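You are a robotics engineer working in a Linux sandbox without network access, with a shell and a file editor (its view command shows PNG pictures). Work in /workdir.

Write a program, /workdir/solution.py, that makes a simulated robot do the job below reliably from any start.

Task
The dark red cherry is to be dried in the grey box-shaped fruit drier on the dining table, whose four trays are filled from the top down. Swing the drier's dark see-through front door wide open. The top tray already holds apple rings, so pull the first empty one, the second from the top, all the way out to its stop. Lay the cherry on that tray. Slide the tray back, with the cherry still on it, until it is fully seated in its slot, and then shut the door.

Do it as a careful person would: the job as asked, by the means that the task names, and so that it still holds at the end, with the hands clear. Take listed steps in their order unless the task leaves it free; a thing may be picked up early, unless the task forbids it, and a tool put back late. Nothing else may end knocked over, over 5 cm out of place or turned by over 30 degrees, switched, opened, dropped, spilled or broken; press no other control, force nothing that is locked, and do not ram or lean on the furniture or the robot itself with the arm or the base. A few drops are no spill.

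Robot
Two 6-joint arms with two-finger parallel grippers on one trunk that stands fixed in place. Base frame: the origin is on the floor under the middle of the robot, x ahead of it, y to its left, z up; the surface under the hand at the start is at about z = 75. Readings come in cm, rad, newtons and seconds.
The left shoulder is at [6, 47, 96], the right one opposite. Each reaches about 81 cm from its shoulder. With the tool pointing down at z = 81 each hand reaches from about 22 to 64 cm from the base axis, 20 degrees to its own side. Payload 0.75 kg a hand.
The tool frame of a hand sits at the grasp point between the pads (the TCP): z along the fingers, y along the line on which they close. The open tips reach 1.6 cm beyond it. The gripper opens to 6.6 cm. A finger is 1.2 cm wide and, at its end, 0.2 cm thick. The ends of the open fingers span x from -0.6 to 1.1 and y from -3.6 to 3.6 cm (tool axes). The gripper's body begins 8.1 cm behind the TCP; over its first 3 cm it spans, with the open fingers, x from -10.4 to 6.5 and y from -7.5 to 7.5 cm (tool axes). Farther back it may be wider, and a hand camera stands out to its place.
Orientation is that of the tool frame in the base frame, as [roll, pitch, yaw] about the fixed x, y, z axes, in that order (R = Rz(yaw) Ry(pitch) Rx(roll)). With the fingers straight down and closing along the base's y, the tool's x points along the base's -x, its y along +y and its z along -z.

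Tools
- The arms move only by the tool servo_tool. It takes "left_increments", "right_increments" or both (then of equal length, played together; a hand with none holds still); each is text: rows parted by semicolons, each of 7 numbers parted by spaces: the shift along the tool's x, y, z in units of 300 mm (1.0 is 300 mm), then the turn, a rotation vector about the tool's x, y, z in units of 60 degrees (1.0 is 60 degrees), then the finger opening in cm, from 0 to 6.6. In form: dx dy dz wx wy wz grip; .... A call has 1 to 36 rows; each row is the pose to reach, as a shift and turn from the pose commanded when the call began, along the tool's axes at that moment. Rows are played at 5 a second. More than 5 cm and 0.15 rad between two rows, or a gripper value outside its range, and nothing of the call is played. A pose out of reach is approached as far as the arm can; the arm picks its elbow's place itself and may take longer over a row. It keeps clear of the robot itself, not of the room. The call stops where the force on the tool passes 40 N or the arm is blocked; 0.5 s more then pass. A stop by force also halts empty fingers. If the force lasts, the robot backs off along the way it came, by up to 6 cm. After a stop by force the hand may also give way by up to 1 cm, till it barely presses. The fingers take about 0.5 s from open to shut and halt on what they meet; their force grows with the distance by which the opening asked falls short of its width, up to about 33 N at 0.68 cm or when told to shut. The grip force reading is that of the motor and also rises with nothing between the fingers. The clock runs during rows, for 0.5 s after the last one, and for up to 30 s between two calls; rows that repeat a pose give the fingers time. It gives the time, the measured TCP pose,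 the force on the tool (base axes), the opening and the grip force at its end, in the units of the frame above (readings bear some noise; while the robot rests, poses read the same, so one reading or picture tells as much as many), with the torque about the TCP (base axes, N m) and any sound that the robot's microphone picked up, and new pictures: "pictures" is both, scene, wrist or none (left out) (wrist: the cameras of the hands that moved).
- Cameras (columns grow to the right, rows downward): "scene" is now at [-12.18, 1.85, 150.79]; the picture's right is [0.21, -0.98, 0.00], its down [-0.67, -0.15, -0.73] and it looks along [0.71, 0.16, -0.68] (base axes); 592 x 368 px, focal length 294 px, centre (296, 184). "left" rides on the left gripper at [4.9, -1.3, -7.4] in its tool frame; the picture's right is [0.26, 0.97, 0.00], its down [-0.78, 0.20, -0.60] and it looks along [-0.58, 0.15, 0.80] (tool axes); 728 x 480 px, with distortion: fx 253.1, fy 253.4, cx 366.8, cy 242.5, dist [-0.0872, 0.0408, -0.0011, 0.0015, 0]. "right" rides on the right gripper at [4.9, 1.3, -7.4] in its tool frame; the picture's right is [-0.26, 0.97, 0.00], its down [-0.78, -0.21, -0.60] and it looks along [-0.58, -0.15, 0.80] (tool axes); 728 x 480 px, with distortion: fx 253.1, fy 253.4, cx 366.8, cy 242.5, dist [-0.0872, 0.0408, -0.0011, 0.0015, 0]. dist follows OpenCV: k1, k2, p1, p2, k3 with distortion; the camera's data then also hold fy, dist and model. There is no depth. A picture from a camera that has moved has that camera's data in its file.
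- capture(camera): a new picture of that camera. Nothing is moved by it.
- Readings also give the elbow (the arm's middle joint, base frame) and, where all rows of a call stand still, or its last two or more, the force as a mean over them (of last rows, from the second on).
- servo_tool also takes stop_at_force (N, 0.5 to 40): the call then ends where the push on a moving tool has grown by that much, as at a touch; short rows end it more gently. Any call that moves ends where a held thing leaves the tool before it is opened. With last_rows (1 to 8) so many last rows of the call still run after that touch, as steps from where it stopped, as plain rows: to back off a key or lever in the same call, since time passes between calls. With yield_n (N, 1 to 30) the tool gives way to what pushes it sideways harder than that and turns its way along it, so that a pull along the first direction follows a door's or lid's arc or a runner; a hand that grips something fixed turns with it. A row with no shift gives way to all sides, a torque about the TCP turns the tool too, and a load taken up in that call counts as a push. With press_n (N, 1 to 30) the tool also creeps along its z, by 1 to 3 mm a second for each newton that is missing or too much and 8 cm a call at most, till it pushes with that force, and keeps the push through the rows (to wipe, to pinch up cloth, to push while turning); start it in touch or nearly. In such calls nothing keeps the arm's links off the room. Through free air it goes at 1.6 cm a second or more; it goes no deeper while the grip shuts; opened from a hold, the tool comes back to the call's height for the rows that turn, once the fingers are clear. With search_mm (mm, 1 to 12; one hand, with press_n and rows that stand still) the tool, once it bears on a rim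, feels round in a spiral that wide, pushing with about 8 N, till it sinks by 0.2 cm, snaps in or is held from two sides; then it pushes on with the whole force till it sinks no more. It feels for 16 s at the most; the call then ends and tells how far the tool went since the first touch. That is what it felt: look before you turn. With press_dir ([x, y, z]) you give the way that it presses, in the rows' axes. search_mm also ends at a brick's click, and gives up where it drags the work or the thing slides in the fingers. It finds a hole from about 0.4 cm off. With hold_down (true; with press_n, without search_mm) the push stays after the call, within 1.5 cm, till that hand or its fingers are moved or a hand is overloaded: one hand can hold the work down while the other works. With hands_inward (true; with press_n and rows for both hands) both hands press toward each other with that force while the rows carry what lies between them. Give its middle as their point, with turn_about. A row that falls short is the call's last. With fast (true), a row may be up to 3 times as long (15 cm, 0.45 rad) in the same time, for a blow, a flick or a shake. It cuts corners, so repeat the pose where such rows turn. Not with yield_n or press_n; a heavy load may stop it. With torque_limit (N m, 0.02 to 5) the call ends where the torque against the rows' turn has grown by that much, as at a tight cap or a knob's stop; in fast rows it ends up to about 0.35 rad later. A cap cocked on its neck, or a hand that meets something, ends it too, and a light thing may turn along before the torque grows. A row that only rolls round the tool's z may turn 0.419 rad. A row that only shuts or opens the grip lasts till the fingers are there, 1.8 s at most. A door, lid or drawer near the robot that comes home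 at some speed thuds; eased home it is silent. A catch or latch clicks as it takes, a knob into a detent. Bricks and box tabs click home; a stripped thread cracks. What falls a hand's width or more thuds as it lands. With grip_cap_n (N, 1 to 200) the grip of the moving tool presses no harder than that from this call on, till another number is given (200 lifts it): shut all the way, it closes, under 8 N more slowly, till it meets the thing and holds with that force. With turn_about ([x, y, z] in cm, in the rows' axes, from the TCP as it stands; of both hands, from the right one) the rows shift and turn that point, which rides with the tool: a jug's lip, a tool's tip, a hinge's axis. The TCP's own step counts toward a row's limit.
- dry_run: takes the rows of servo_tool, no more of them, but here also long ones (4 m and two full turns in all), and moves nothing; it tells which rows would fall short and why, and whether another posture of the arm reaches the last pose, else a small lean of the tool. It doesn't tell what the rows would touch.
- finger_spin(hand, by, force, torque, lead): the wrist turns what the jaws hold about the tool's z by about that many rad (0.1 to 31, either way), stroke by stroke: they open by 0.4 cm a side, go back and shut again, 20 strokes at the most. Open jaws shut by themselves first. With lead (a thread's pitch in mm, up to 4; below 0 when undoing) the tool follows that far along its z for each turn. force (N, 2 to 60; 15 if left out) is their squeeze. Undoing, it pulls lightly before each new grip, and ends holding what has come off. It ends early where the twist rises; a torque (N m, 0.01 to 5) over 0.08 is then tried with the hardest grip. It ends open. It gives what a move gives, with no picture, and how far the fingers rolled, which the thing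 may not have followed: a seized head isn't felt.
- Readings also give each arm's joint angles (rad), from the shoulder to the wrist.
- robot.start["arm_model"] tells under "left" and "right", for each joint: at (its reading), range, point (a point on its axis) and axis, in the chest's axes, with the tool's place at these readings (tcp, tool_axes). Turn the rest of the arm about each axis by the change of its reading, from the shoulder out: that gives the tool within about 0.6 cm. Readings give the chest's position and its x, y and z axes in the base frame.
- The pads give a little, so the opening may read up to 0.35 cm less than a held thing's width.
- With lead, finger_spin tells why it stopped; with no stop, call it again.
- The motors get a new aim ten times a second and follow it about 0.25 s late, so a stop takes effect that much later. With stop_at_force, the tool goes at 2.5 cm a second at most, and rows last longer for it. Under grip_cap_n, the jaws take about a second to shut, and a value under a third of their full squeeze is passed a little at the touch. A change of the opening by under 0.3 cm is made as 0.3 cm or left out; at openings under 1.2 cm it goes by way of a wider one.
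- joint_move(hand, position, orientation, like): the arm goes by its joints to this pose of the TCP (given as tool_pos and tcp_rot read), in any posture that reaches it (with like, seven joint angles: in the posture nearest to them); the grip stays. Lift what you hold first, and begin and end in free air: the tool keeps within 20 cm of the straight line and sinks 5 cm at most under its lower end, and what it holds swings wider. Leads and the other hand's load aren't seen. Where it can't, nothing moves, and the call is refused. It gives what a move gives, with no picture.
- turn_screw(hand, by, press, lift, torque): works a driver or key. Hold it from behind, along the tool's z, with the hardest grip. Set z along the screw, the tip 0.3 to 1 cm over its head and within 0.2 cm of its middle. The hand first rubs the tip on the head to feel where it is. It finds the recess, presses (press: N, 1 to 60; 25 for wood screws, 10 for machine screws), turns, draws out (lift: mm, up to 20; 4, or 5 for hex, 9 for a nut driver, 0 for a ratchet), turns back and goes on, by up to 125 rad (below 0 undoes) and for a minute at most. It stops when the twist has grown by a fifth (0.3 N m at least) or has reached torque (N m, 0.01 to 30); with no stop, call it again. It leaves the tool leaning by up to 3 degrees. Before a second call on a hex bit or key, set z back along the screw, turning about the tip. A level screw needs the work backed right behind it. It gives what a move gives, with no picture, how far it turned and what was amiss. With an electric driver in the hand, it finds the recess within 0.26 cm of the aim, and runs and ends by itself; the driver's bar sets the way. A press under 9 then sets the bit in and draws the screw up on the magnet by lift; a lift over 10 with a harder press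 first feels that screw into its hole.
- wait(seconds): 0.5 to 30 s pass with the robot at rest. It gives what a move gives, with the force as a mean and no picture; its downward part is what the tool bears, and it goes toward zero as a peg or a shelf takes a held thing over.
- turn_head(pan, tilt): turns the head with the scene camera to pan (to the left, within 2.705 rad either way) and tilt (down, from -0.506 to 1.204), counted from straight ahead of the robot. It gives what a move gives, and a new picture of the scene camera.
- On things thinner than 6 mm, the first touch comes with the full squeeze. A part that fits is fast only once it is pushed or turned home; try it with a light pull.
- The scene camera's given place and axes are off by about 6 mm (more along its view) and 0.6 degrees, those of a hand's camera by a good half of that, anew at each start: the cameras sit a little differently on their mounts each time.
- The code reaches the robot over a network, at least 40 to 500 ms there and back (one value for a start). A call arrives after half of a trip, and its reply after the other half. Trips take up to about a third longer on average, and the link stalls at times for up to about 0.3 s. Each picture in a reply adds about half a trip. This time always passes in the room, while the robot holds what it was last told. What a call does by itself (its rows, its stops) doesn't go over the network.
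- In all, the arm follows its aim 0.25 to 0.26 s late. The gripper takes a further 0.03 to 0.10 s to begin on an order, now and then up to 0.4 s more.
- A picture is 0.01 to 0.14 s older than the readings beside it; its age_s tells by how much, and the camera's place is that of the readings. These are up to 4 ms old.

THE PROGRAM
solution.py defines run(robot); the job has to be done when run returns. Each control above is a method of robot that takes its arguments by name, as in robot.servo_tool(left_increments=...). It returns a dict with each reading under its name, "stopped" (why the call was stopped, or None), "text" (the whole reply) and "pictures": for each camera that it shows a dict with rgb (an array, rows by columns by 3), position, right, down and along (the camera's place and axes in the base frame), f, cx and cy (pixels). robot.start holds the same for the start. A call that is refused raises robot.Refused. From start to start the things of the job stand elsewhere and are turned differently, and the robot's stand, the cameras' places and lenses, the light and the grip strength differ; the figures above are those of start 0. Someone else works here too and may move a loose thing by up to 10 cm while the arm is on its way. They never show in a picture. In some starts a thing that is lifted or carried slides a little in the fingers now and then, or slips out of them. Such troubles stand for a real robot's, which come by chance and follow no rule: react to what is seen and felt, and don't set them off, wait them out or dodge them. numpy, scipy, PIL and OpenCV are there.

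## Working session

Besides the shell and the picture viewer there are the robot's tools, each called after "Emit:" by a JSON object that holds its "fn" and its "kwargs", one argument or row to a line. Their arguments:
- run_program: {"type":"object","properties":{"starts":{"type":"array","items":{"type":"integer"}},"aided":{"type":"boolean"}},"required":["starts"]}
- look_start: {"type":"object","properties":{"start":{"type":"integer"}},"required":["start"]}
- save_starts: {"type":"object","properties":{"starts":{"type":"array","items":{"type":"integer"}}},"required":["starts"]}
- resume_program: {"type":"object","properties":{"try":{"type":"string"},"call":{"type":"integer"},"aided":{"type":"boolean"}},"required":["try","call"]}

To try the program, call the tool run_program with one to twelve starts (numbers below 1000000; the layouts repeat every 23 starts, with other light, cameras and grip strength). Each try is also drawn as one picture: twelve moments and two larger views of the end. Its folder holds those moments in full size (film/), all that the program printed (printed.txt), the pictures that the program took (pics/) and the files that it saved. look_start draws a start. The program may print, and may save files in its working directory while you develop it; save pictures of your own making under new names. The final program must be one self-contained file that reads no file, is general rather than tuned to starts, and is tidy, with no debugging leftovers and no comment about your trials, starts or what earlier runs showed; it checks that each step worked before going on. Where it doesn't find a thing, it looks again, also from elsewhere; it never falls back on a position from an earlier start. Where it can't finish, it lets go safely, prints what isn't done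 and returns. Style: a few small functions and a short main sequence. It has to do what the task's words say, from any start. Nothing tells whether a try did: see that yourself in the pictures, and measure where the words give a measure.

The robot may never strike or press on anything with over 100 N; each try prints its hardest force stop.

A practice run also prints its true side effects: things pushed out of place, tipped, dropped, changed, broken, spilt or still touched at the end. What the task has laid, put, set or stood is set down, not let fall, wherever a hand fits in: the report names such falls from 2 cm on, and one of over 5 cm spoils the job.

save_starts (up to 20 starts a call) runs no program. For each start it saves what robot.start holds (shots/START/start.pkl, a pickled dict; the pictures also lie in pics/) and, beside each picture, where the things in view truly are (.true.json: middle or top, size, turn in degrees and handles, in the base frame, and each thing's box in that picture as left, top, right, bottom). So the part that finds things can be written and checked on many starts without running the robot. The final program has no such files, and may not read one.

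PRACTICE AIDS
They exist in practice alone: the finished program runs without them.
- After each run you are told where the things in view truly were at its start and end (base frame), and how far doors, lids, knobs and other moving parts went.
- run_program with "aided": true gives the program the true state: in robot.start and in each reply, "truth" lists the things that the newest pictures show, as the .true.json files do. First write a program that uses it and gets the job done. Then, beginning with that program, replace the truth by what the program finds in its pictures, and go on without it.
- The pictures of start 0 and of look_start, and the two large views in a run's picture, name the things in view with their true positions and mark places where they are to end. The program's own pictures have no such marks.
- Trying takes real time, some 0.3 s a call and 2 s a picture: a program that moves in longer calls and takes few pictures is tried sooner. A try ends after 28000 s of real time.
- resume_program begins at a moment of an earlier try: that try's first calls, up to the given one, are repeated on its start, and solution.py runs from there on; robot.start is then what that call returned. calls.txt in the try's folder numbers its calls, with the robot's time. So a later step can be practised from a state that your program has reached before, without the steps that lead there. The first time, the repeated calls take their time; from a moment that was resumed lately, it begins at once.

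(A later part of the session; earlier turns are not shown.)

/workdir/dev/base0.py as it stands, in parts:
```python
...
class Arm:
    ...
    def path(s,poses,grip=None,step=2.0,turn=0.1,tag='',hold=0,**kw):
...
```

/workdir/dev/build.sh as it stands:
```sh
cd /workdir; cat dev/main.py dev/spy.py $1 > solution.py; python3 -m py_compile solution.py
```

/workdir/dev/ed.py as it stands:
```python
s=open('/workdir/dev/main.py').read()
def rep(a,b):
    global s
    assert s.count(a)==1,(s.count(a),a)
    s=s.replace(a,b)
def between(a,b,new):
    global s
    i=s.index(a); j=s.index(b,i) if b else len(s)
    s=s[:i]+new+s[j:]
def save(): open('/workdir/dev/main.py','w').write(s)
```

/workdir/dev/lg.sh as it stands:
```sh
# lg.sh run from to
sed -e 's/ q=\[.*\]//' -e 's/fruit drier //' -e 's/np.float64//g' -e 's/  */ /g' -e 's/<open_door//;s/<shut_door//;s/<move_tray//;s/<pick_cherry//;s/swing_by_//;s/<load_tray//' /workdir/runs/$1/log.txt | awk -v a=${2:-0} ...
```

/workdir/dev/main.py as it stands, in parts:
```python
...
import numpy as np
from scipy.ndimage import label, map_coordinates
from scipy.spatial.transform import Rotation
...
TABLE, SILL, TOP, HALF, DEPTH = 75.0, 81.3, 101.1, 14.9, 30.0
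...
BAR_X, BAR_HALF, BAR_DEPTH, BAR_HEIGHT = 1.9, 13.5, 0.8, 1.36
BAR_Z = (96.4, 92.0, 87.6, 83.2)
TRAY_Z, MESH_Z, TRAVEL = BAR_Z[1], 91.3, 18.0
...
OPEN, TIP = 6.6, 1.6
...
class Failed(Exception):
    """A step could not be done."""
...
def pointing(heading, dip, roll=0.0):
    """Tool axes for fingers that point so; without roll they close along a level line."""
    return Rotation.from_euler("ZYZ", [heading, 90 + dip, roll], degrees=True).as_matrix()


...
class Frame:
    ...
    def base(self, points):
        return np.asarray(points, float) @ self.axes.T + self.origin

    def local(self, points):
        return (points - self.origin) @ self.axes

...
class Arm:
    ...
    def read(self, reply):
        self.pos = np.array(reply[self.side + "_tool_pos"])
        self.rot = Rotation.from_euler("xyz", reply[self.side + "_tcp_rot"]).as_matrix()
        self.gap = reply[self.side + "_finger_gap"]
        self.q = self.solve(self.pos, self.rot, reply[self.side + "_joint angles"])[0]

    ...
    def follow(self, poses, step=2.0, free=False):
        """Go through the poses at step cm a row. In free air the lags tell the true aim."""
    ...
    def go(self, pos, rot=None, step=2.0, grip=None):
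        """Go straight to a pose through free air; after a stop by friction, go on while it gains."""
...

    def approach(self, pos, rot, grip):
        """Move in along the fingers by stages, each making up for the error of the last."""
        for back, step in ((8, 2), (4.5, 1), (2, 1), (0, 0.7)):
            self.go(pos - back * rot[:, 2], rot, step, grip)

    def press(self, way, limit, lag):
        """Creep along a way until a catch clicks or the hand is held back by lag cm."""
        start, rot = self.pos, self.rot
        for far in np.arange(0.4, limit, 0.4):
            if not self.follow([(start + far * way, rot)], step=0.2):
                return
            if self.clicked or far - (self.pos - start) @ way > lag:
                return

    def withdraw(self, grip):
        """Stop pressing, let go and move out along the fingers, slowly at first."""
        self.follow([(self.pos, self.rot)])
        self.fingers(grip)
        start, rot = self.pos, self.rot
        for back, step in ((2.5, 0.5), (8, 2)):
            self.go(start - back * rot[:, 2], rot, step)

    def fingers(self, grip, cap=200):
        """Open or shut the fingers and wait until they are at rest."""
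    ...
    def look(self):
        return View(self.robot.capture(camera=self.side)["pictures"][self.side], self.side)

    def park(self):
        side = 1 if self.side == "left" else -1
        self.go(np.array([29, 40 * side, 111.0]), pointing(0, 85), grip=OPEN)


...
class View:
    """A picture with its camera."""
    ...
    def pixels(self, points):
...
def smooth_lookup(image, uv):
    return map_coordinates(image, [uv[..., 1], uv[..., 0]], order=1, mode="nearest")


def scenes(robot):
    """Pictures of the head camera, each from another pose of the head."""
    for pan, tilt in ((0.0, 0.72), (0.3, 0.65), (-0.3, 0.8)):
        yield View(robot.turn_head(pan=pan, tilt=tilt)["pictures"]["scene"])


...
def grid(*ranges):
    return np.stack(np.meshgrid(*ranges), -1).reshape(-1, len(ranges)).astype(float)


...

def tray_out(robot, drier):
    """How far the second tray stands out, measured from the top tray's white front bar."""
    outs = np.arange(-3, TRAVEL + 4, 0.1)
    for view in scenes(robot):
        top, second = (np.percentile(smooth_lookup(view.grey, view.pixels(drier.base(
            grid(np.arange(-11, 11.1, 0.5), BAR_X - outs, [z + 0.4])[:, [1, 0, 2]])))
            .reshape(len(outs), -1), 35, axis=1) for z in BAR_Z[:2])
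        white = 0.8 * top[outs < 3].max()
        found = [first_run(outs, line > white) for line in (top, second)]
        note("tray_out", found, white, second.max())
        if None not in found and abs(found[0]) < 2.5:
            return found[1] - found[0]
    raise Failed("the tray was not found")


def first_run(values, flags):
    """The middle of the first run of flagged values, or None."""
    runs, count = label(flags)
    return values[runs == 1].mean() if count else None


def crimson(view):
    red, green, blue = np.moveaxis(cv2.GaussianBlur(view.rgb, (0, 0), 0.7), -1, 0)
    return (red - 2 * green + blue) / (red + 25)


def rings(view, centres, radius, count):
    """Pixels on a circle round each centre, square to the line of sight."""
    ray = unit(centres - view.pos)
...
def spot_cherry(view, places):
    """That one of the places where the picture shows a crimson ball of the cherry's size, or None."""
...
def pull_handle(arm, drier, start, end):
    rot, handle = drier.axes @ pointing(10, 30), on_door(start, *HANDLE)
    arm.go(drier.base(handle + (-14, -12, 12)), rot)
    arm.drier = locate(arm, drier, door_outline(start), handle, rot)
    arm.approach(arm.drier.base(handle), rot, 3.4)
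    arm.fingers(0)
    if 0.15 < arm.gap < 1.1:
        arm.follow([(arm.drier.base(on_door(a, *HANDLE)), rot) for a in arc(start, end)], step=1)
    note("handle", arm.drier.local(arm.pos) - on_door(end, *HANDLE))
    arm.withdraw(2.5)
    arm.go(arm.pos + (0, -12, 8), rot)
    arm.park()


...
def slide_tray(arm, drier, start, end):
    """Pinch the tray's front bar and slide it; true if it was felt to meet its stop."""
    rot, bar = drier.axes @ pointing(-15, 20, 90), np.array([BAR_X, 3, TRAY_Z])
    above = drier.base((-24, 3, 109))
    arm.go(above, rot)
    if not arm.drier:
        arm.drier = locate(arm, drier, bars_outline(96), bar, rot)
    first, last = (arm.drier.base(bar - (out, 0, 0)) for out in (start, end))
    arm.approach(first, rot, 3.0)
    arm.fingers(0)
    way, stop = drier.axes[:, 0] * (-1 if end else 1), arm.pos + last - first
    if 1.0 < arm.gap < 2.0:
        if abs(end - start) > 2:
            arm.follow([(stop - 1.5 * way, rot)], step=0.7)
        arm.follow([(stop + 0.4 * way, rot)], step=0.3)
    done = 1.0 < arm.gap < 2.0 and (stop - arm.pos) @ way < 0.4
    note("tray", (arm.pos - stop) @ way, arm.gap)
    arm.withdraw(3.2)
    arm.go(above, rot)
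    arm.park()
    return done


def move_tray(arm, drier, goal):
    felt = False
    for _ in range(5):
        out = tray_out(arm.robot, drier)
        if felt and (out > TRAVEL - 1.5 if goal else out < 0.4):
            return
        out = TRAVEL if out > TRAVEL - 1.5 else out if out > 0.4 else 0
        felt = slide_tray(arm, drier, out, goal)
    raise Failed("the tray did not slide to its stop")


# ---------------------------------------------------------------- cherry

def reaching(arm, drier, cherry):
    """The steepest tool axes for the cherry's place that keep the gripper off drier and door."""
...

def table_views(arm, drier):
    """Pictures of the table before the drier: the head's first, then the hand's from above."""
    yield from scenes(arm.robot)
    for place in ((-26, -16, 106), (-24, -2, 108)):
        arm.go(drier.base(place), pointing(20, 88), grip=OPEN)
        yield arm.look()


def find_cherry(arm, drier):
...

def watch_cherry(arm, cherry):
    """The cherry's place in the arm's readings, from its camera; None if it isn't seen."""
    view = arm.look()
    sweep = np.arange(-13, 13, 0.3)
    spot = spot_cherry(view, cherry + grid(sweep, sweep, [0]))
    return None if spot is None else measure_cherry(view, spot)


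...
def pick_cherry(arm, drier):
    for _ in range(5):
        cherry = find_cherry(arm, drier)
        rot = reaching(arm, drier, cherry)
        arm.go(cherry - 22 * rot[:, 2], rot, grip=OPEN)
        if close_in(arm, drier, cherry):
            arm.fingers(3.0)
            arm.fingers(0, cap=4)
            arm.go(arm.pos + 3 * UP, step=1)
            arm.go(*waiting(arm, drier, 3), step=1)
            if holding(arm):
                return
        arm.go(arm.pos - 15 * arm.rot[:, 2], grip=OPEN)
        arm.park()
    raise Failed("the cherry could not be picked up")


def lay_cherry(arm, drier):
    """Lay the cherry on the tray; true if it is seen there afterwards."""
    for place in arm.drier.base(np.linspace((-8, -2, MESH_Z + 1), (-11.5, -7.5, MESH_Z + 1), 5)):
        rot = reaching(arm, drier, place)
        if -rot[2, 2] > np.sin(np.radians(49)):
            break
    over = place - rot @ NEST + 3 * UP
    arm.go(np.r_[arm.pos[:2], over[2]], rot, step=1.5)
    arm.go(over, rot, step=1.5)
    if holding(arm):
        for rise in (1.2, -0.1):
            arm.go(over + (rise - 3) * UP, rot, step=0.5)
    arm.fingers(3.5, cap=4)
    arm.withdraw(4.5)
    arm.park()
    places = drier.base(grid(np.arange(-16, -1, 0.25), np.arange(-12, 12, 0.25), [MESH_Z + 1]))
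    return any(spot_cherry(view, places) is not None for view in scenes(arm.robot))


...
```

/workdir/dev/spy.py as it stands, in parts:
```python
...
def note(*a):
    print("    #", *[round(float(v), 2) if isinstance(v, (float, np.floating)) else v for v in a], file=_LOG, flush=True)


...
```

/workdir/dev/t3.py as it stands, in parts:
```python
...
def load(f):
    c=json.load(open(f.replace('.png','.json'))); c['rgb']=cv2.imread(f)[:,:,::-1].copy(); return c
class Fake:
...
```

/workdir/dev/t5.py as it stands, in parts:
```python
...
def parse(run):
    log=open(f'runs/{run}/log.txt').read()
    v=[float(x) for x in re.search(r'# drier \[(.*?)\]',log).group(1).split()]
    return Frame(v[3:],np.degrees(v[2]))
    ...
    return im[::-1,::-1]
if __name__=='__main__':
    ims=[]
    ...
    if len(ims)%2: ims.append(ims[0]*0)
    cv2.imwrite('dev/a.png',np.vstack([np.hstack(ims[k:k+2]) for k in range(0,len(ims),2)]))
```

```bash
cd /workdir; python3 dev/rs.py runs/014*; for s in 5 16; do sh dev/lg.sh 014_start$s | grep -E "slide_tray|tray_out" | head -22 | tail -n +5| sed 's/<slide_tray//;s/the force on.*limit//' | cut -c1-190; echo; done
```

```text
014_start12 drier [('58.9,2.6,0.0', '0.8')]
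   sight r [-1.1,1.2,0.3]0.96 [-0.9,1.2,0.4]0.97
   sight l [-0.4,-0.2,-0.5]1.00 [-0.5,-3.0,-0.6]0.89 [-0.6,-0.1,-0.6]0.99
   door -1.5(0.59) 52.5(0.43) 106.5(0.52) 107.5(0.54) 35.0(0.48) -1.5(0.59) | tray [1.1,1.0] [1.2,18.9] [1.2,18.9] [1.1,1.2] 0.0/1.52 0.01/1.48
   spot 0.23 0.45 0.45 0.43 0.32 | stages 0:0.66 1:0.17 2:0.16 | stops [('86', 'slide_tray', 'the force on the tool ')] 
   cherry e[35.5,-15.9,78.5] 51:move[35.5,-15.8,78.5] 55:move[35.5,-15.8,78.6] 58:move[35.5,-15.9,78.6] 59:move[35.5,-15.8,78.7] 64:move[35.5,-15.8,78.8] 66:lay_[35.6,-15.7,95.2] 67:lay_[49.0,0.1,94.9] 68:lay_[49.2,-0.2,93.1] 69:lay_[49.2,0.0,92.4] 70:lay_[49.4,0.2,92.3] 83:slid[49.5,0.2,92.3] 85:slid[66.0,0.0,92.3] 86:slid[67.4,0.0,92.3]
014_start13 drier [('52.7,7.4,-0.0', '0.79')]
   sight r [1.3,-1.9,-1.2]0.95 [1.4,-1.9,-1.1]0.95
   sight l [-1.1,-1.8,-0.6]1.00 [-1.1,-2.0,-0.5]0.99
   door -1.5(0.58) 52.5(0.34) 106.0(0.55) 106.0(0.56) 36.5(0.5) -1.5(0.59) | tray [1.1,1.0] [1.2,18.4] [1.2,18.4] [1.1,1.0] 0.13/1.57 -0.01/1.54
   spot 0.2 0.45 0.46 0.43 0.29 | stages 0:0.59 1:0.68 2:0.28 | stops [('85', 'slide_tray', 'the force on the tool ')] 
   cherry ] 50:move[28.5,-8.2,79.1] 52:move[28.5,-8.2,79.2] 56:move[28.5,-8.2,79.3] 61:move[28.5,-8.2,79.4] 63:move[28.5,-8.1,79.4] 64:move[28.5,-8.1,79.5] 65:lay_[29.3,-8.3,94.5] 66:lay_[45.9,5.1,94.2] 67:lay_[45.9,5.3,92.5] 68:lay_[46.1,5.5,92.4] 69:lay_[46.6,5.6,92.3] 72:lay_[46.4,5.6,92.3] 84:slid[62.9,5.5,92.3] 85:slid[64.3,5.5,92.3]
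014_start16 drier [('53.3,-1.2,-0.0', '0.65')]
   sight r [1.1,-2.3,-0.1]0.95 [1.2,-2.5,-0.0]0.94
   sight l [-0.7,-3.2,0.6]1.00 [-0.7,-3.5,0.6]0.97
   door -1.5(0.52) 51.5(0.44) 104.5(0.41) | tray [1.5,-3.0] [1.5,-2.9] 0.06/1.61
   spot 0.26 0.43 0.47 0.47 0.46 | stages 0:2.16 0:0.16 1:0.33 2:0.16 | stops [('71', 'approach', 'the force on the tool '), ('72', 'approach', 'the force on the tool ')] 
   cherry 47:move[28.8,-17.6,78.6] 48:move[28.8,-17.6,78.7] 55:move[28.8,-17.6,78.8] 60:move[28.8,-17.6,78.9] 61:move[28.8,-17.5,78.9] 65:move[28.8,-17.5,79.0] 71:move[28.9,-17.4,79.1]
014_start3 drier [('62.6,7.2,-0.0', '0.78')]
   sight r [1.7,0.5,0.0]0.96 [1.6,0.6,-0.1]0.96
   sight l [-0.8,-0.6,-0.6]0.99 [-0.8,-0.7,-0.6]0.99
   door -1.5(0.57) 53.5(0.4) 104.0(0.54) 104.5(0.55) 37.0(0.47) -1.5(0.58) | tray [1.4,1.2] [1.5,18.6] [1.5,18.6] [1.5,1.2] 0.02/1.55 0.01/1.51
   spot 0.19 0.51 0.53 0.53 0.23 | stages 0:0.56 1:0.22 2:0.1 | stops [] 
   cherry ] 55:move[38.5,-9.7,79.8] 56:move[38.5,-9.6,79.8] 57:move[38.5,-9.6,79.9] 61:move[38.5,-9.6,80.0] 63:move[38.5,-9.6,80.1] 64:move[38.5,-9.5,80.1] 65:lay_[38.6,-9.8,95.9] 66:lay_[52.1,0.9,95.2] 67:lay_[51.8,1.0,93.7] 68:lay_[52.0,0.8,92.6] 69:lay_[50.8,0.7,92.3] 82:slid[50.9,0.7,92.3] 84:slid[67.3,0.6,92.3] 85:slid[68.8,0.6,92.3]
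014_start5 drier [('53.4,7.1,-0.0', '0.81')]
   sight r [0.1,0.3,-1.2]0.95 [0.2,0.3,-1.0]0.94
   sight l [-1.9,-2.2,-0.7]1.00 [-2.0,-2.4,-0.7]0.97
   door -1.5(0.59) 51.0(0.43) 104.5(0.53) | tray [1.1,1.2] [1.5,-2.9] 0.13/1.52
   spot 0.22 0.49 0.49 0.49 0.49 | stages 0:1.72 1:0.34 2:0.2 2:0.1 | stops [('70', 'approach', 'the force on the tool '), ('71', 'approach', 'the force on the tool ')] 
   cherry 47:move[29.9,-10.9,79.0] 48:move[29.9,-10.9,79.1] 52:move[29.8,-10.9,79.1] 54:move[29.8,-10.9,79.2] 58:move[29.8,-10.9,79.3] 59:move[29.9,-10.9,79.3] 61:move[29.8,-10.8,79.3] 63:move[29.8,-10.8,79.4] 65:move[29.9,-10.8,79.4] 67:move[29.9,-10.8,79.5] 69:move[29.8,-10.8,79.5]
014_start9 drier [('53.2,-2.1,0.0', '0.79')]
   sight r [0.1,0.7,0.1]0.95 [0.1,0.6,0.2]0.95
   sight l [0.4,-0.2,-1.4]0.99 [0.5,-0.3,-1.2]0.99
   door -1.0(0.58) 52.0(0.41) 105.0(0.45) 105.5(0.47) 37.5(0.46) -1.0(0.59) | tray [1.4,1.3] [1.4,18.7] [1.4,18.6] [1.5,1.3] -0.01/1.58 -0.39/1.6
   spot 0.33 0.47 0.48 0.49 0.44 | stages 0:0.76 1:0.08 2:0.11 | stops [('83', 'slide_tray', 'the force on the tool ')] 
   cherry 6,-20.4,78.0] 46:move[30.7,-20.4,78.1] 53:move[30.7,-20.4,78.2] 58:move[30.7,-20.4,78.3] 60:move[30.7,-20.3,78.3] 63:lay_[30.2,-20.4,94.5] 64:lay_[45.4,-3.8,94.1] 65:lay_[45.3,-3.6,92.6] 66:lay_[45.4,-3.5,92.3] 67:lay_[45.4,-3.6,92.3] 70:lay_[45.3,-3.6,92.3] 79:slid[46.1,-3.6,92.3] 82:slid[62.6,-3.6,92.3] 83:slid[63.3,-3.6,92.3]
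[50] locate t=118.2 L n=5 p=[40.36 12.2 95.13] F=[ 5.4 -12.6 -6.4] gap=6.59 gf=0.1 | # err [ 0.03 -0.09 0.13]
[51] look<sight<locate t=None | # sight left [ 0.81 -1.33 -2.09] [-1.96 -2.4 -0.68] 0.91 0.94
[52] approach t=120.8 L n=7 p=[46.28 9.54 94.08] F=[-8.6 9.9 3.5] gap=3.0 gf=0.0 | T cherry [29.8, -10.9, 79.1] | # err [ 0.17 -0.21 0.03]
[53] approach t=122.6 L n=6 p=[49.07 8.7 92.74] F=[-8.3 11.4 4.3] gap=3.0 gf=0.1 | # err [-0.21 -0.16 -0.12]
[54] approach t=124.2 L n=5 p=[51.64 8.29 92.13] F=[-10.5 11.5 4.3] gap=3.0 gf=0.0 | T cherry [29.8, -10.9, 79.2] | # err [0.1 0.07 0.13]
[55] approach t=125.5 L n=4 p=[53.38 7.74 91.36] F=[-9.6 8. 5. ] gap=3.0 gf=0.5 | T upper tray (-0.0, [[55.0, 8.0, 92.0]]) | # err [0.03 0.02 0.04]
[56] fingers t=126.7 L n=2 p=[53.62 7.69 91.97] F=[-6.8 5.9 6.1] gap=1.52 gf=33.1 | T upper tray (0.02, [[55.0, 8.0, 92.0]])
[57] fingers t=127.7 L n=2 p=[53.63 7.69 91.97] F=[-6. 5.4 5.8] gap=1.52 gf=32.9 | T upper tray (0.01, [[55.0, 8.0, 92.0]])
[58] slide_tray t=133.7 L n=27 p=[36.77 7.7 92.01] F=[ 6.1 -16.8 -8.7] gap=1.52 gf=32.8 | T upper tray (16.82, [[38.2, 8.0, 92.0]]) | T cherry [29.8, -10.9, 79.3] | # err [-0.36 -0.18 0.04]
[59] slide_tray t=135.9 L n=8 p=[35.5 7.97 92.03] F=[ 16.3 -16.8 -11.7] gap=1.52 gf=33.0 | T door (106.5, [53.1, 23.0, 85.0]) | T upper tray (18.0, [[36.9, 8.3, 92.0]]) | T cherry [29.9, -10
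[60] withdraw t=136.9 L n=2 p=[35.49 8. 92.03] F=[ 13.2 -17.2 -10. ] gap=1.48 gf=32.4 | # err [-0.01 0.03 0. ]
[61] fingers<withdraw t=138.1 L n=2 p=[35.29 8.1 92.04] F=[ 4.5 -12.5 -8. ] gap=3.18 gf=0.1 | T cherry [29.8, -10.8, 79.3]
[62] withdraw t=140.3 L n=8 p=[32.91 8.86 92.87] F=[ 4.5 -11.7 -7.8] gap=3.18 gf=0.0 | # err [-0.11 0.14 -0.01]
[63] withdraw t=141.7 L n=4 p=[27.96 9.9 94.76] F=[ 3. -12.6 -6.5] gap=3.18 gf=0.0 | T cherry [29.8, -10.8, 79.4] | # err [-0.06 -0.18 0.02]
[64] slide_tray t=144.5 L n=11 p=[ 29.4 10.48 109.15] F=[-0.6 -0.1 -9.2] gap=3.18 gf=0.1 | # err [-0.01 0.07 0.15]
[65] park t=151.9 L n=34 p=[ 29.1 39.97 111.25] F=[ -8.5 1.6 -10.3] gap=6.59 gf=0.1 | T cherry [29.9, -10.8, 79.4] | # err [ 0.1 -0.03 0.25]
[66] tray_out t=153.0 | # tray_out [(1.500000000000004), (-2.95)] 176.81 233.95
[67] slide_tray t=160.4 L n=34 p=[ 29.38 10.48 108.6 ] F=[-1.5 2.2 3. ] gap=6.59 gf=0.0 | T cherry [29.9, -10.8, 79.5] | # err [-0.03 0.07 -0.4 ]

[50] locate t=130.8 L n=5 p=[40.35 3.79 95.18] F=[ 4.4 -14.7 -6.3] gap=6.58 gf=0.1 | # err [ 0.07 -0.09 0.18]
[51] look<sight<locate t=None | # sight left [ 2.37 -5.12 -1.4 ] [-0.72 -3.47 0.61] 0.93 0.96
[52] approach t=133.8 L n=7 p=[47.51 0.29 95.38] F=[-9.8 13.4 1.9] gap=2.98 gf=0.0 | # err [0.22 0.01 0.04]
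[53] approach t=135.6 L n=5 p=[50.33 -0.56 93.94] F=[-9.5 13.3 3.9] gap=2.98 gf=0.0 | # err [-0.13 0.04 -0.21]
[54] approach t=137.2 L n=4 p=[52.78 -1.3 93.44] F=[-10.6 14.9 3.8] gap=2.98 gf=0.1 | # err [ 0.06 -0.07 0.15]
[55] approach t=138.9 L n=4 p=[54.61 -1.64 92.72] F=[-12.6 14.8 3.2] gap=2.98 gf=0.0 | T cherry [28.8, -17.6, 78.8] | # err [0.08 0.1 0.11]
[56] fingers t=140.3 L n=2 p=[54.63 -1.68 92.53] F=[-13.3 14.5 2.9] gap=1.63 gf=33.3 | T door (107.6, [53.1, 12.9, 85.0]) | T upper tray (-0.0, [[55.0, -2.0, 92.0]])
[57] fingers t=141.5 L n=2 p=[54.63 -1.68 92.53] F=[-12.6 15. 3.7] gap=1.63 gf=33.1
[58] slide_tray t=148.1 L n=29 p=[37.71 -1.74 92.82] F=[ 6.7 -18.9 -6.3] gap=1.61 gf=33.1 | T upper tray (16.89, [[38.1, -2.0, 92.0]]) | # err [-0.42 -0.22 0.29]
[59] slide_tray t=150.5 L n=8 p=[36.57 -1.59 92.84] F=[ 14.6 -20. -10.2] gap=1.61 gf=33.2 | T door (107.5, [53.1, 12.9, 85.0]) | T upper tray (18.0, [[37.0, -1.9, 92.0]]) | # err [ 0.34 -0.0
[60] withdraw t=151.7 L n=2 p=[36.56 -1.58 92.84] F=[ 9.9 -17.6 -9. ] gap=1.61 gf=32.8 | T door (107.5, [53.1, 13.0, 85.0]) | T upper tray (18.0, [[36.9, -1.9, 92.0]]) | T cherry [28.8, -17.
[61] fingers<withdraw t=153.3 L n=2 p=[36.4 -1.54 92.94] F=[ 5.8 -11.3 -5.2] gap=3.19 gf=0.1 | T cherry [28.8, -17.5, 78.9]
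[62] withdraw t=155.9 L n=9 p=[33.95 -0.79 93.72] F=[ 3.8 -14.9 -7. ] gap=3.19 gf=0.1 | # err [-0.18 0.12 -0.05]
[63] withdraw t=157.7 L n=5 p=[29.16 0.43 95.49] F=[ 3.8 -14.7 -6.7] gap=3.19 gf=0.2 | # err [ 0.04 -0.03 -0.1 ]
[64] slide_tray t=160.5 L n=10 p=[ 29.35 1.97 109.36] F=[-0.3 -3.6 -5.9] gap=3.19 gf=0.1 | # err [-0.01 -0.02 0.36]
[65] park t=168.2 L n=34 p=[ 29.07 39.94 111.2 ] F=[ 2.1 -2.2 -5.2] gap=6.6 gf=0.0 | T cherry [28.8, -17.5, 79.0] | # err [ 0.07 -0.06 0.2 ]
[66] tray_out t=169.5 | # tray_out [(1.500000000000004), (-2.95)] 191.55 241.05
[67] slide_tray t=177.5 L n=35 p=[ 29.37 1.92 108.84] F=[-1.1 12.9 -2. ] gap=6.6 gf=0.2 | # err [ 0.01 -0.07 -0.16]
```

```bash
cd /workdir; cat > dev/t7.py <<'E'
from t5 import *
def calls(run,tag):
    """(picture, true tray, true door) for scene pictures of a tag"""
    lines=open(f'runs/{run}/log.txt').read().split('\n')
    fs=sorted(glob.glob(f'runs/{run}/pics/*_scene.png'))[1:]
    out=[];k=0;tray=0;door=0;pend=None
    for l in lines+['[']:
        if l.startswith('['):
            if pend: out.append((pend,tray,door)); pend=None
            if len(l)>1 and ' n=' not in l and 't=None' not in l:
                if tag in l.split()[1].split('<')[0] and k<len(fs): pend=fs[k]
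                k+=1
        m=re.search(r'T fruit drier upper tray \((\S+),',l)
        if m: tray=float(m[1])
        m=re.search(r'T fruit drier door \((\S+),',l)
        if m: door=float(m[1])
    return out
if __name__=='__main__':
    import matplotlib; matplotlib.use('Agg'); import matplotlib.pyplot as plt
    runs=sys.argv[1:]; fig,ax=plt.subplots(len(runs),4,figsize=(16,2.6*len(runs)))
    for r,run in enumerate(runs):
        d=parse(run)
        for c,(f,t,_) in enumerate(calls(run,'tray_out')[:2]):
            view=View(load(f)); outs=np.arange(-8,24,.1)
            for z in BAR_Z[:2]:
                ax[r,2*c].plot(outs,np.percentile(smooth_lookup(view.grey, view.pixels(d.base(grid(np.arange(-11, 11.1, 0.5), BAR_X - outs, [z + 0.4])[:, [1, 0, 2]]))).reshape(len(outs), -1), 35, axis=1))
            ax[r,2*c].set_title(f'{run} {t}'); u,v=view.pixels(d.base([-5,0,90])).astype(int)
            ax[r,2*c+1].imshow(view.rgb[v-60:v+50,u-85:u+85].astype('uint8')); ax[r,2*c+1].axis('off')
    plt.tight_layout(); plt.savefig('dev/a.png',dpi=90)
E
python3 dev/t7.py 014_start5 014_start16 014_start3 014_start9
```

```text
Traceback (most recent call last):
  File "/workdir/dev/t7.py", line 19, in <module>
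    import matplotlib; matplotlib.use('Agg'); import matplotlib.pyplot as plt
    ^^^^^^^^^^^^^^^^^
ModuleNotFoundError: No module named 'matplotlib'
```

View /workdir/dev/a.png

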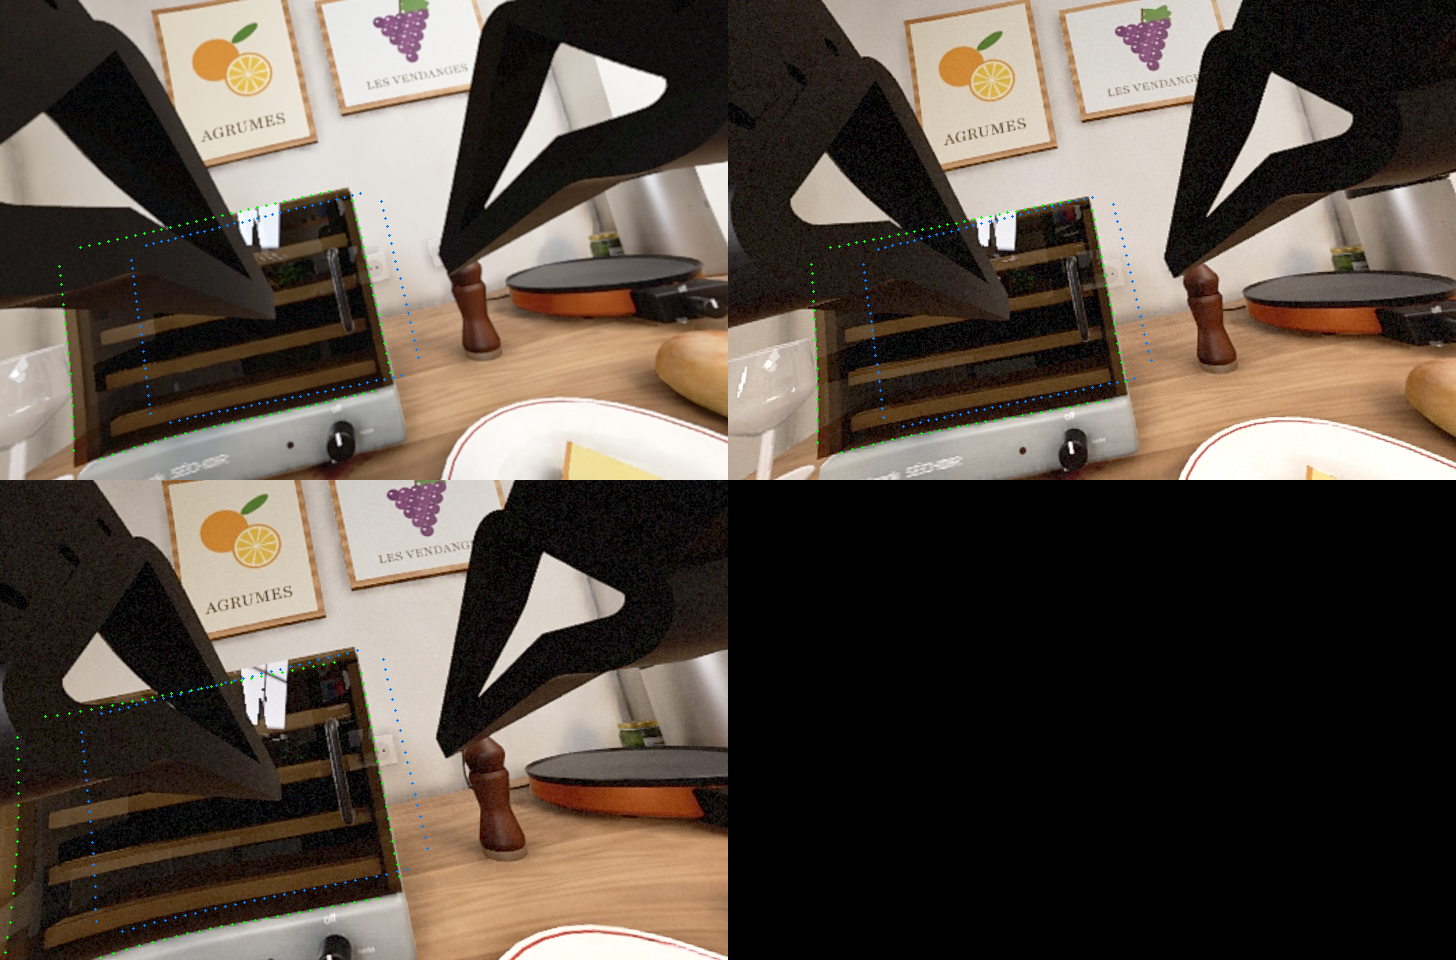

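```bash
cd /workdir; python3 - <<'E'
s=open('dev/t7.py').read()
s=s[:s.index("if __name__")]+'''if __name__=='__main__':
    rows=[]
    for run in sys.argv[1:]:
        d=parse(run); row=[]
        for c,(f,t,_) in enumerate(calls(run,'tray_out')[:2]):
            view=View(load(f)); outs=np.arange(-8,24,.1); P=np.full((220,320,3),255,'uint8')
            for x in(80,260): cv2.line(P,(x,0),(x,220),(200,200,200))
            for z,col in zip(BAR_Z[:2],((255,0,0),(0,0,255))):
                y=np.percentile(smooth_lookup(view.grey, view.pixels(d.base(grid(np.arange(-11, 11.1, 0.5), BAR_X - outs, [z + 0.4])[:, [1, 0, 2]]))).reshape(len(outs), -1), 35, axis=1)
                cv2.polylines(P,[np.c_[np.arange(320),219-y*.8].astype('int32')],False,col)
            cv2.putText(P,f'{run} {t}',(90,12),0,.4,(0,0,0)); u,v=view.pixels(d.base([-5,0,90])).astype(int)
            row+=[P,cv2.resize(view.rgb[v-60:v+50,u-85:u+85,::-1].astype('uint8'),None,fx=2,fy=2)]
        rows.append(np.hstack(row))
    cv2.imwrite('dev/a.png',np.vstack(rows))
'''
open('dev/t7.py','w').write(s)
E
python3 dev/t7.py 014_start5 014_start16 014_start3 014_start9
```

```text
(no output)
```

View /workdir/dev/a.png

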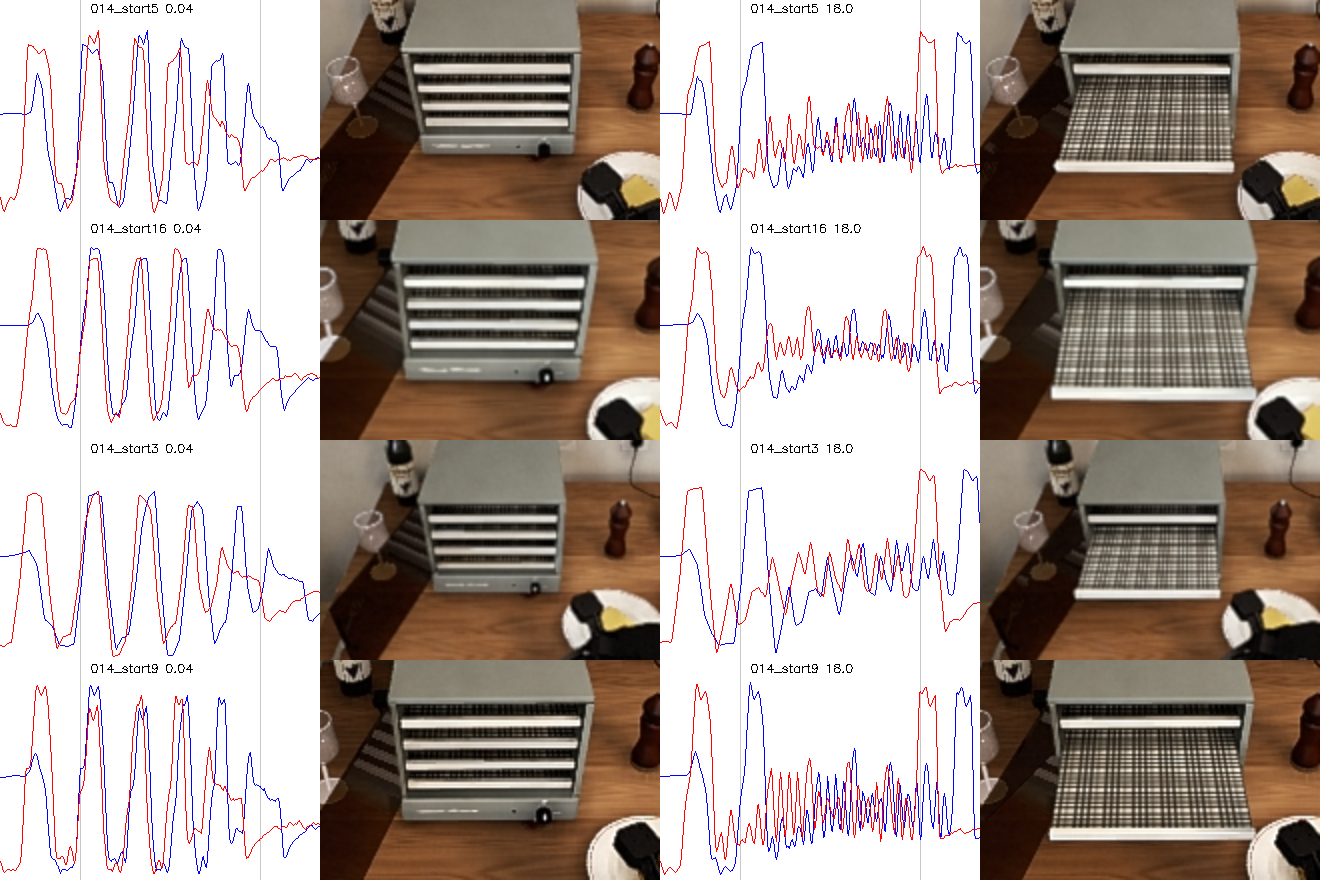

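```bash
cd /workdir; python3 - <<'E'
import sys; sys.path.insert(0,'dev')
from ed import *
rep("from scipy.ndimage import label, map_coordinates","from scipy.ndimage import grey_opening, label, map_coordinates")
between("def tray_out(","def crimson(",'''def tray_out(robot, drier):
    """How far the second tray stands out: its white front bar measured from the top tray's."""
    outs = np.arange(-3, TRAVEL + 5, 0.1)
    for view in scenes(robot):
        top, second = (brightness(view, drier, outs, z) for z in BAR_Z[:2])
        white = 0.75 * top[(outs > -0.5) & (outs < 3.5)].max()
        top_bar = first_run(outs, (top > white) & (outs > -1.5))
        second_bar = first_run(outs, (second > white) & (outs > top_bar - 2))
        note("tray_out", [top_bar, second_bar], white, second.max())
        if top_bar < 3.5 and second_bar < TRAVEL + 4:
            return second_bar - top_bar
    raise Failed("the tray was not found")


def brightness(view, drier, outs, z):
    """The brightness where a bar would be that stands out so far, with thin wires left out."""
    points = grid(np.arange(-11, 11.1, 0.5), BAR_X - outs, [z + 0.4])[:, [1, 0, 2]]
    grey = smooth_lookup(view.grey, view.pixels(drier.base(points))).reshape(len(outs), -1)
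    return grey_opening(np.percentile(grey, 35, axis=1), 9)


def first_run(values, flags):
    """The middle of the first run of flagged values; infinite if there is none."""
    runs, count = label(flags)
    return values[runs == 1].mean() if count else np.inf


''')
between("    def approach(","    def press(",'''    def approach(self, pos, rot, grip):
        """Move in along the fingers by stages; false if something holds the hand back."""
        for back, step in ((8, 2), (4.5, 1), (2, 1), (0, 0.7)):
            self.go(pos - back * rot[:, 2], rot, step, grip)
            if back < 8 and np.linalg.norm(pos - back * rot[:, 2] - self.pos) > 1.2:
                return False
        return True

''')
between("def table_views(","def watch_cherry(",'''def search(arm, drier, xs, ys, z):
    """The cherry's place on a level area, or None: the head looks, then the hand from above."""
    places = drier.base(grid(np.arange(*xs, 0.25), np.arange(*ys, 0.25), [z + 1]))
    for view in scenes(arm.robot):
        cherry = spot_cherry(view, places)
        if cherry is not None:
            return cherry
    for post in ((-28, -16, 106), (-26, 0, 108), (-14, -10, 108)):
        arm.go(drier.base(post), pointing(10, 88), grip=OPEN)
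        cherry = spot_cherry(arm.look(), places)
        if cherry is not None:
            break
    arm.park()
    return cherry


''')
rep('''        cherry = find_cherry(arm, drier)
''','''        cherry = search(arm, drier, (-33, -1), (-40, 25), TABLE)
        if cherry is None:
            raise Failed("the cherry was not found")
''')
rep('''    places = drier.base(grid(np.arange(-16, -1, 0.25), np.arange(-12, 12, 0.25), [MESH_Z + 1]))
    return any(spot_cherry(view, places) is not None for view in scenes(arm.robot))
''','''    return search(arm, drier, (-16, -1), (-12, 12), MESH_Z) is not None
''')
rep('''    def withdraw(self, grip):''','''    def pinch(self, pos, rot, grip, widths):
        """Take a part between the fingers; true if something of that width is held."""
        if not self.approach(pos, rot, grip):
            return False
        self.fingers(0)
        return widths[0] < self.gap < widths[1]

    def withdraw(self, grip):''')
between("    def approach(","    def press(","")
rep('''        """Take a part between the fingers; true if something of that width is held."""
        if not self.approach(pos, rot, grip):
            return False
''','''        """Move in along the fingers by stages and shut them; true if a part so wide is held."""
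        for back, step in ((8, 2), (4.5, 1), (2, 1), (0, 0.7)):
            self.go(pos - back * rot[:, 2], rot, step, grip)
            if back < 8 and np.linalg.norm(pos - back * rot[:, 2] - self.pos) > 1.2:
                return False
''')
rep('''    arm.approach(arm.drier.base(handle), rot, 3.4)
    arm.fingers(0)
    if 0.15 < arm.gap < 1.1:
''','''    if arm.pinch(arm.drier.base(handle), rot, 3.4, (0.15, 1.1)):
''')
between("    arm.approach(first, rot, 3.0)","    arm.withdraw(3.2)",'''    done = arm.pinch(first, rot, 3.0, (1.0, 2.0))
    if done:
        way, stop = drier.axes[:, 0] * (-1 if end else 1), arm.pos + last - first
        if abs(end - start) > 2:
            arm.follow([(stop - 1.5 * way, rot)], step=0.7)
        arm.follow([(stop + 0.4 * way, rot)], step=0.3)
        done = arm.gap > 1.0 and (stop - arm.pos) @ way < 0.6
        note("tray", (arm.pos - stop) @ way, arm.gap)
''')
save()
E
cat > dev/t8.py <<'E'
from t7 import *
L=[]
M.note=lambda *a: L.append(a)
for run in sys.argv[1:]:
    run=run.split('/')[-1]; d=parse(run); s=run+' '
    C=calls(run,'tray_out')
    for f,t,_ in C:
        try: s+='%.1f/%.1f '%(tray_out(Fake(load(f)),d),t)
        except Failed: s+='FAIL/%.1f '%t
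    if len(C)>1:
        spot_cherry(View(load(C[1][0])),d.base(grid(np.arange(-16,-1,.25),np.arange(-12,12,.25),[92.3]))); s+=' emptytray %.2f'%L[-1][2]
    if len(C)>3:
        spot_cherry(View(load(C[3][0])),d.base(grid(np.arange(-33,-1,.25),np.arange(-40,25,.25),[76]))); s+=' emptytable %.2f %s'%(L[-1][2],d.local(L[-1][1])[:2])
    print(s)
E
python3 dev/t8.py runs/010* runs/011_start{3,20} runs/013* runs/014*
```

```text
010_start0 -0.4/0.0 17.3/18.0 17.3/18.0 1.0/1.4  emptytray 0.00 emptytable 0.05 [-1.5  -7.25]
011_start3 -0.3/0.0 17.1/18.0 17.1/18.0 0.0/0.3  emptytray -0.02 emptytable 0.07 [-1.5 -8. ]
011_start20 0.4/0.0 17.4/18.0 17.4/18.0 0.3/0.1  emptytray -0.00 emptytable 0.10 [-1.75 -7.25]
013_start18 -0.3/0.0 17.4/18.0 17.4/18.0 -0.2/-0.0  emptytray 0.00 emptytable 0.09 [-1.5 -7.5]
013_start20 0.2/0.0 17.4/18.0 17.4/18.0 0.2/-0.0  emptytray -0.00 emptytable 0.10 [-1.75 -7.25]
013_start3 -0.3/0.0 17.1/18.0 17.1/18.0 -0.2/0.1  emptytray -0.02 emptytable 0.06 [-1.5  -7.75]
013_start4 -0.1/0.0 18.0/18.0 17.9/17.9 -0.2/-0.0  emptytray -0.00 emptytable 0.06 [-2.  -7.5]
014_start12 -0.1/0.0 17.7/18.0 17.6/18.0 0.1/-0.0  emptytray -0.02 emptytable 0.07 [-1.75 -7.5 ]
014_start13 -0.0/0.0 17.3/18.0 17.3/17.9 0.0/-0.0  emptytray -0.00 emptytable 0.05 [-1.5  -7.75]
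014_start16 -0.1/0.0 16.9/18.0  emptytray -0.04
014_start3 -0.2/0.0 17.1/18.0 17.1/18.0 -0.3/-0.0  emptytray -0.02 emptytable 0.07 [-1.5  -7.75]
014_start5 0.1/0.0 17.3/18.0  emptytray -0.02
014_start9 -0.1/0.0 17.3/18.0 17.2/18.0 -0.2/-0.0  emptytray -0.02 emptytable 0.09 [-1.75 -7.25]
```

```bash
cd /workdir; for r in 014_start16 014_start9 013_start4 014_start12; do echo $r; sh dev/lg.sh $r | grep "T door" | sed -E 's/ F=.*gf=[0-9.]+//; s/\| T (cherry|upper)[^|]*//g; s/\| #.*//; s/, \[[0-9., -]*\]\)//' | sed -n '4,14p' | cut -c1-110; done
```

```text
014_start16
[17] withdraw<pull_handle t=41.8 R n=2 p=[31.18 -2.25 91.32] | T door (55.1 
[18] fingers<withdraw<pull_handle t=43.0 R n=2 p=[31.16 -2.22 91.32] | T door (53.3
[25] sweep_door t=68.7 L n=28 p=[33.45 2.1 99.09] | T door (67.7
[26] sweep_door t=74.9 L n=27 p=[30.74 18.2 98.93] | T door (107.5 
[56] fingers<slide_tray t=140.3 L n=2 p=[54.63 -1.68 92.53] | T door (107.6 
[59] slide_tray t=150.5 L n=8 p=[36.57 -1.59 92.84] | T door (107.5 
[60] withdraw<slide_tray t=151.7 L n=2 p=[36.56 -1.58 92.84] | T door (107.5 
[72] approach<slide_tray t=188.1 L n=5 p=[53.72 -1.35 94.24] STOP stopped in row 4 (left hand): the force on t
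[78] park<let_go t=213.2 L n=35 p=[ 29.1 39.99 111.04] | T door (110.0 
014_start9
[17] withdraw<pull_handle t=42.0 R n=2 p=[30.5 -0.47 91.69] | T door (54.5 
[18] fingers<withdraw<pull_handle t=44.3 R n=2 p=[30.5 -0.46 91.69] | T door (52.2
[19] withdraw<pull_handle t=46.8 R n=8 p=[28.28 -0.9 92.71] | T door (52.3 
[25] sweep_door t=70.2 L n=26 p=[34.02 -0.31 99.19] | T door (62.8
[26] sweep_door t=76.4 L n=26 p=[30.38 16.87 99. ] | T door (105.0 
[27] sweep_door t=78.6 L n=7 p=[ 30.37 17.03 106.17] | T door (105.1 
[55] slide_tray t=149.2 L n=9 p=[37.72 0.54 91.57] | T door (105.0 
[93] sweep_door t=257.8 L n=29 p=[30.33 10.32 98.78] | T door (76.8
[94] sweep_door t=264.3 L n=28 p=[38.65 -4.82 98.64] | T door (36.0 
[100] push_door t=289.9 R n=31 p=[ 50.47 -12.9 99.39] heard: click | T door (0.0 
013_start4
[19] withdraw<pull_handle t=40.5 R n=2 p=[34.29 0.73 91.45] | T door (54.8 
[20] fingers<withdraw<pull_handle t=41.8 R n=2 p=[34.21 0.77 91.43] | T door (53.3
[28] fingers<edge t=65.0 L n=2 p=[40.5 -1.58 98.85] | T door (51.0
[30] edge t=68.8 L n=19 p=[39.26 1. 99.4 ] STOP stopped in row 8 (left hand): the held thing left the tool; th
[37] fingers<edge t=89.6 L n=2 p=[39.57 -0.08 99.32] | T door (55.1
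[38] edge t=96.5 L n=31 p=[37.19 18.63 99.07] | T door (104.7 
[110] fingers<edge t=266.4 L n=2 p=[37.08 18.97 98.72] | T door (106.5
[111] edge t=271.1 L n=20 p=[37.28 6.22 98.83] | T door (74.1
[112] edge t=275.6 L n=19 p=[43.28 -3.05 99.02] | T door (43.0 
[119] push_door t=303.3 R n=34 p=[ 54.28 -11.46 99.28] heard: click | T door (0.0 
014_start12
[17] withdraw<pull_handle t=41.0 R n=2 p=[34.86 5.23 92.05] | T door (55.3 
[18] fingers<withdraw<pull_handle t=42.3 R n=2 p=[34.79 5.23 91.84] | T door (53.3
[25] sweep_door t=68.4 L n=28 p=[39.6 4.95 99.09] | T door (62.1
[26] sweep_door t=74.8 L n=28 p=[36.26 22.18 99.04] | T door (106.6 
[58] slide_tray t=146.2 L n=9 p=[42.36 5.82 91.59] | T door (106.6 
[96] sweep_door t=251.0 L n=29 p=[36.29 17.23 98.79] | T door (81.7
[97] sweep_door t=257.3 L n=28 p=[44.34 0.06 98.73] | T door (34.4 
[98] sweep_door t=260.1 L n=10 p=[ 44.37 0.13 105.46] | T door (34.2 
[103] push_door t=282.6 R n=31 p=[54.89 -7.64 99.59] heard: click | T door (0.0 
```

```bash
cd /workdir; python3 - <<'E'
import sys; sys.path.insert(0,'dev')
from ed import *
between("def move_tray(","# ---------------------------------------------------------------- cherry",'''def move_tray(arm, drier, goal):
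    """Slide the tray to a stop until it is both felt and seen to be there."""
    felt = False
    for attempt in range(5):
        out = tray_out(arm.robot, drier)
        is_out = out > TRAVEL - 2
        if felt and (is_out if goal else out < 0.3 + 0.2 * attempt):
            return
        start = TRAVEL if is_out else 0 if goal and out < 1 else max(out, 0)
        felt = slide_tray(arm, drier, start, goal)
    raise Failed("the tray did not slide to its stop")


''')
rep("(-33, -1), (-40, 25)","(-33, -2.5), (-40, 25)")
save()
E
sh dev/build.sh; python3 -m pyflakes dev/main.py 2>/dev/null | grep -v note
```

```text
(no output)
```

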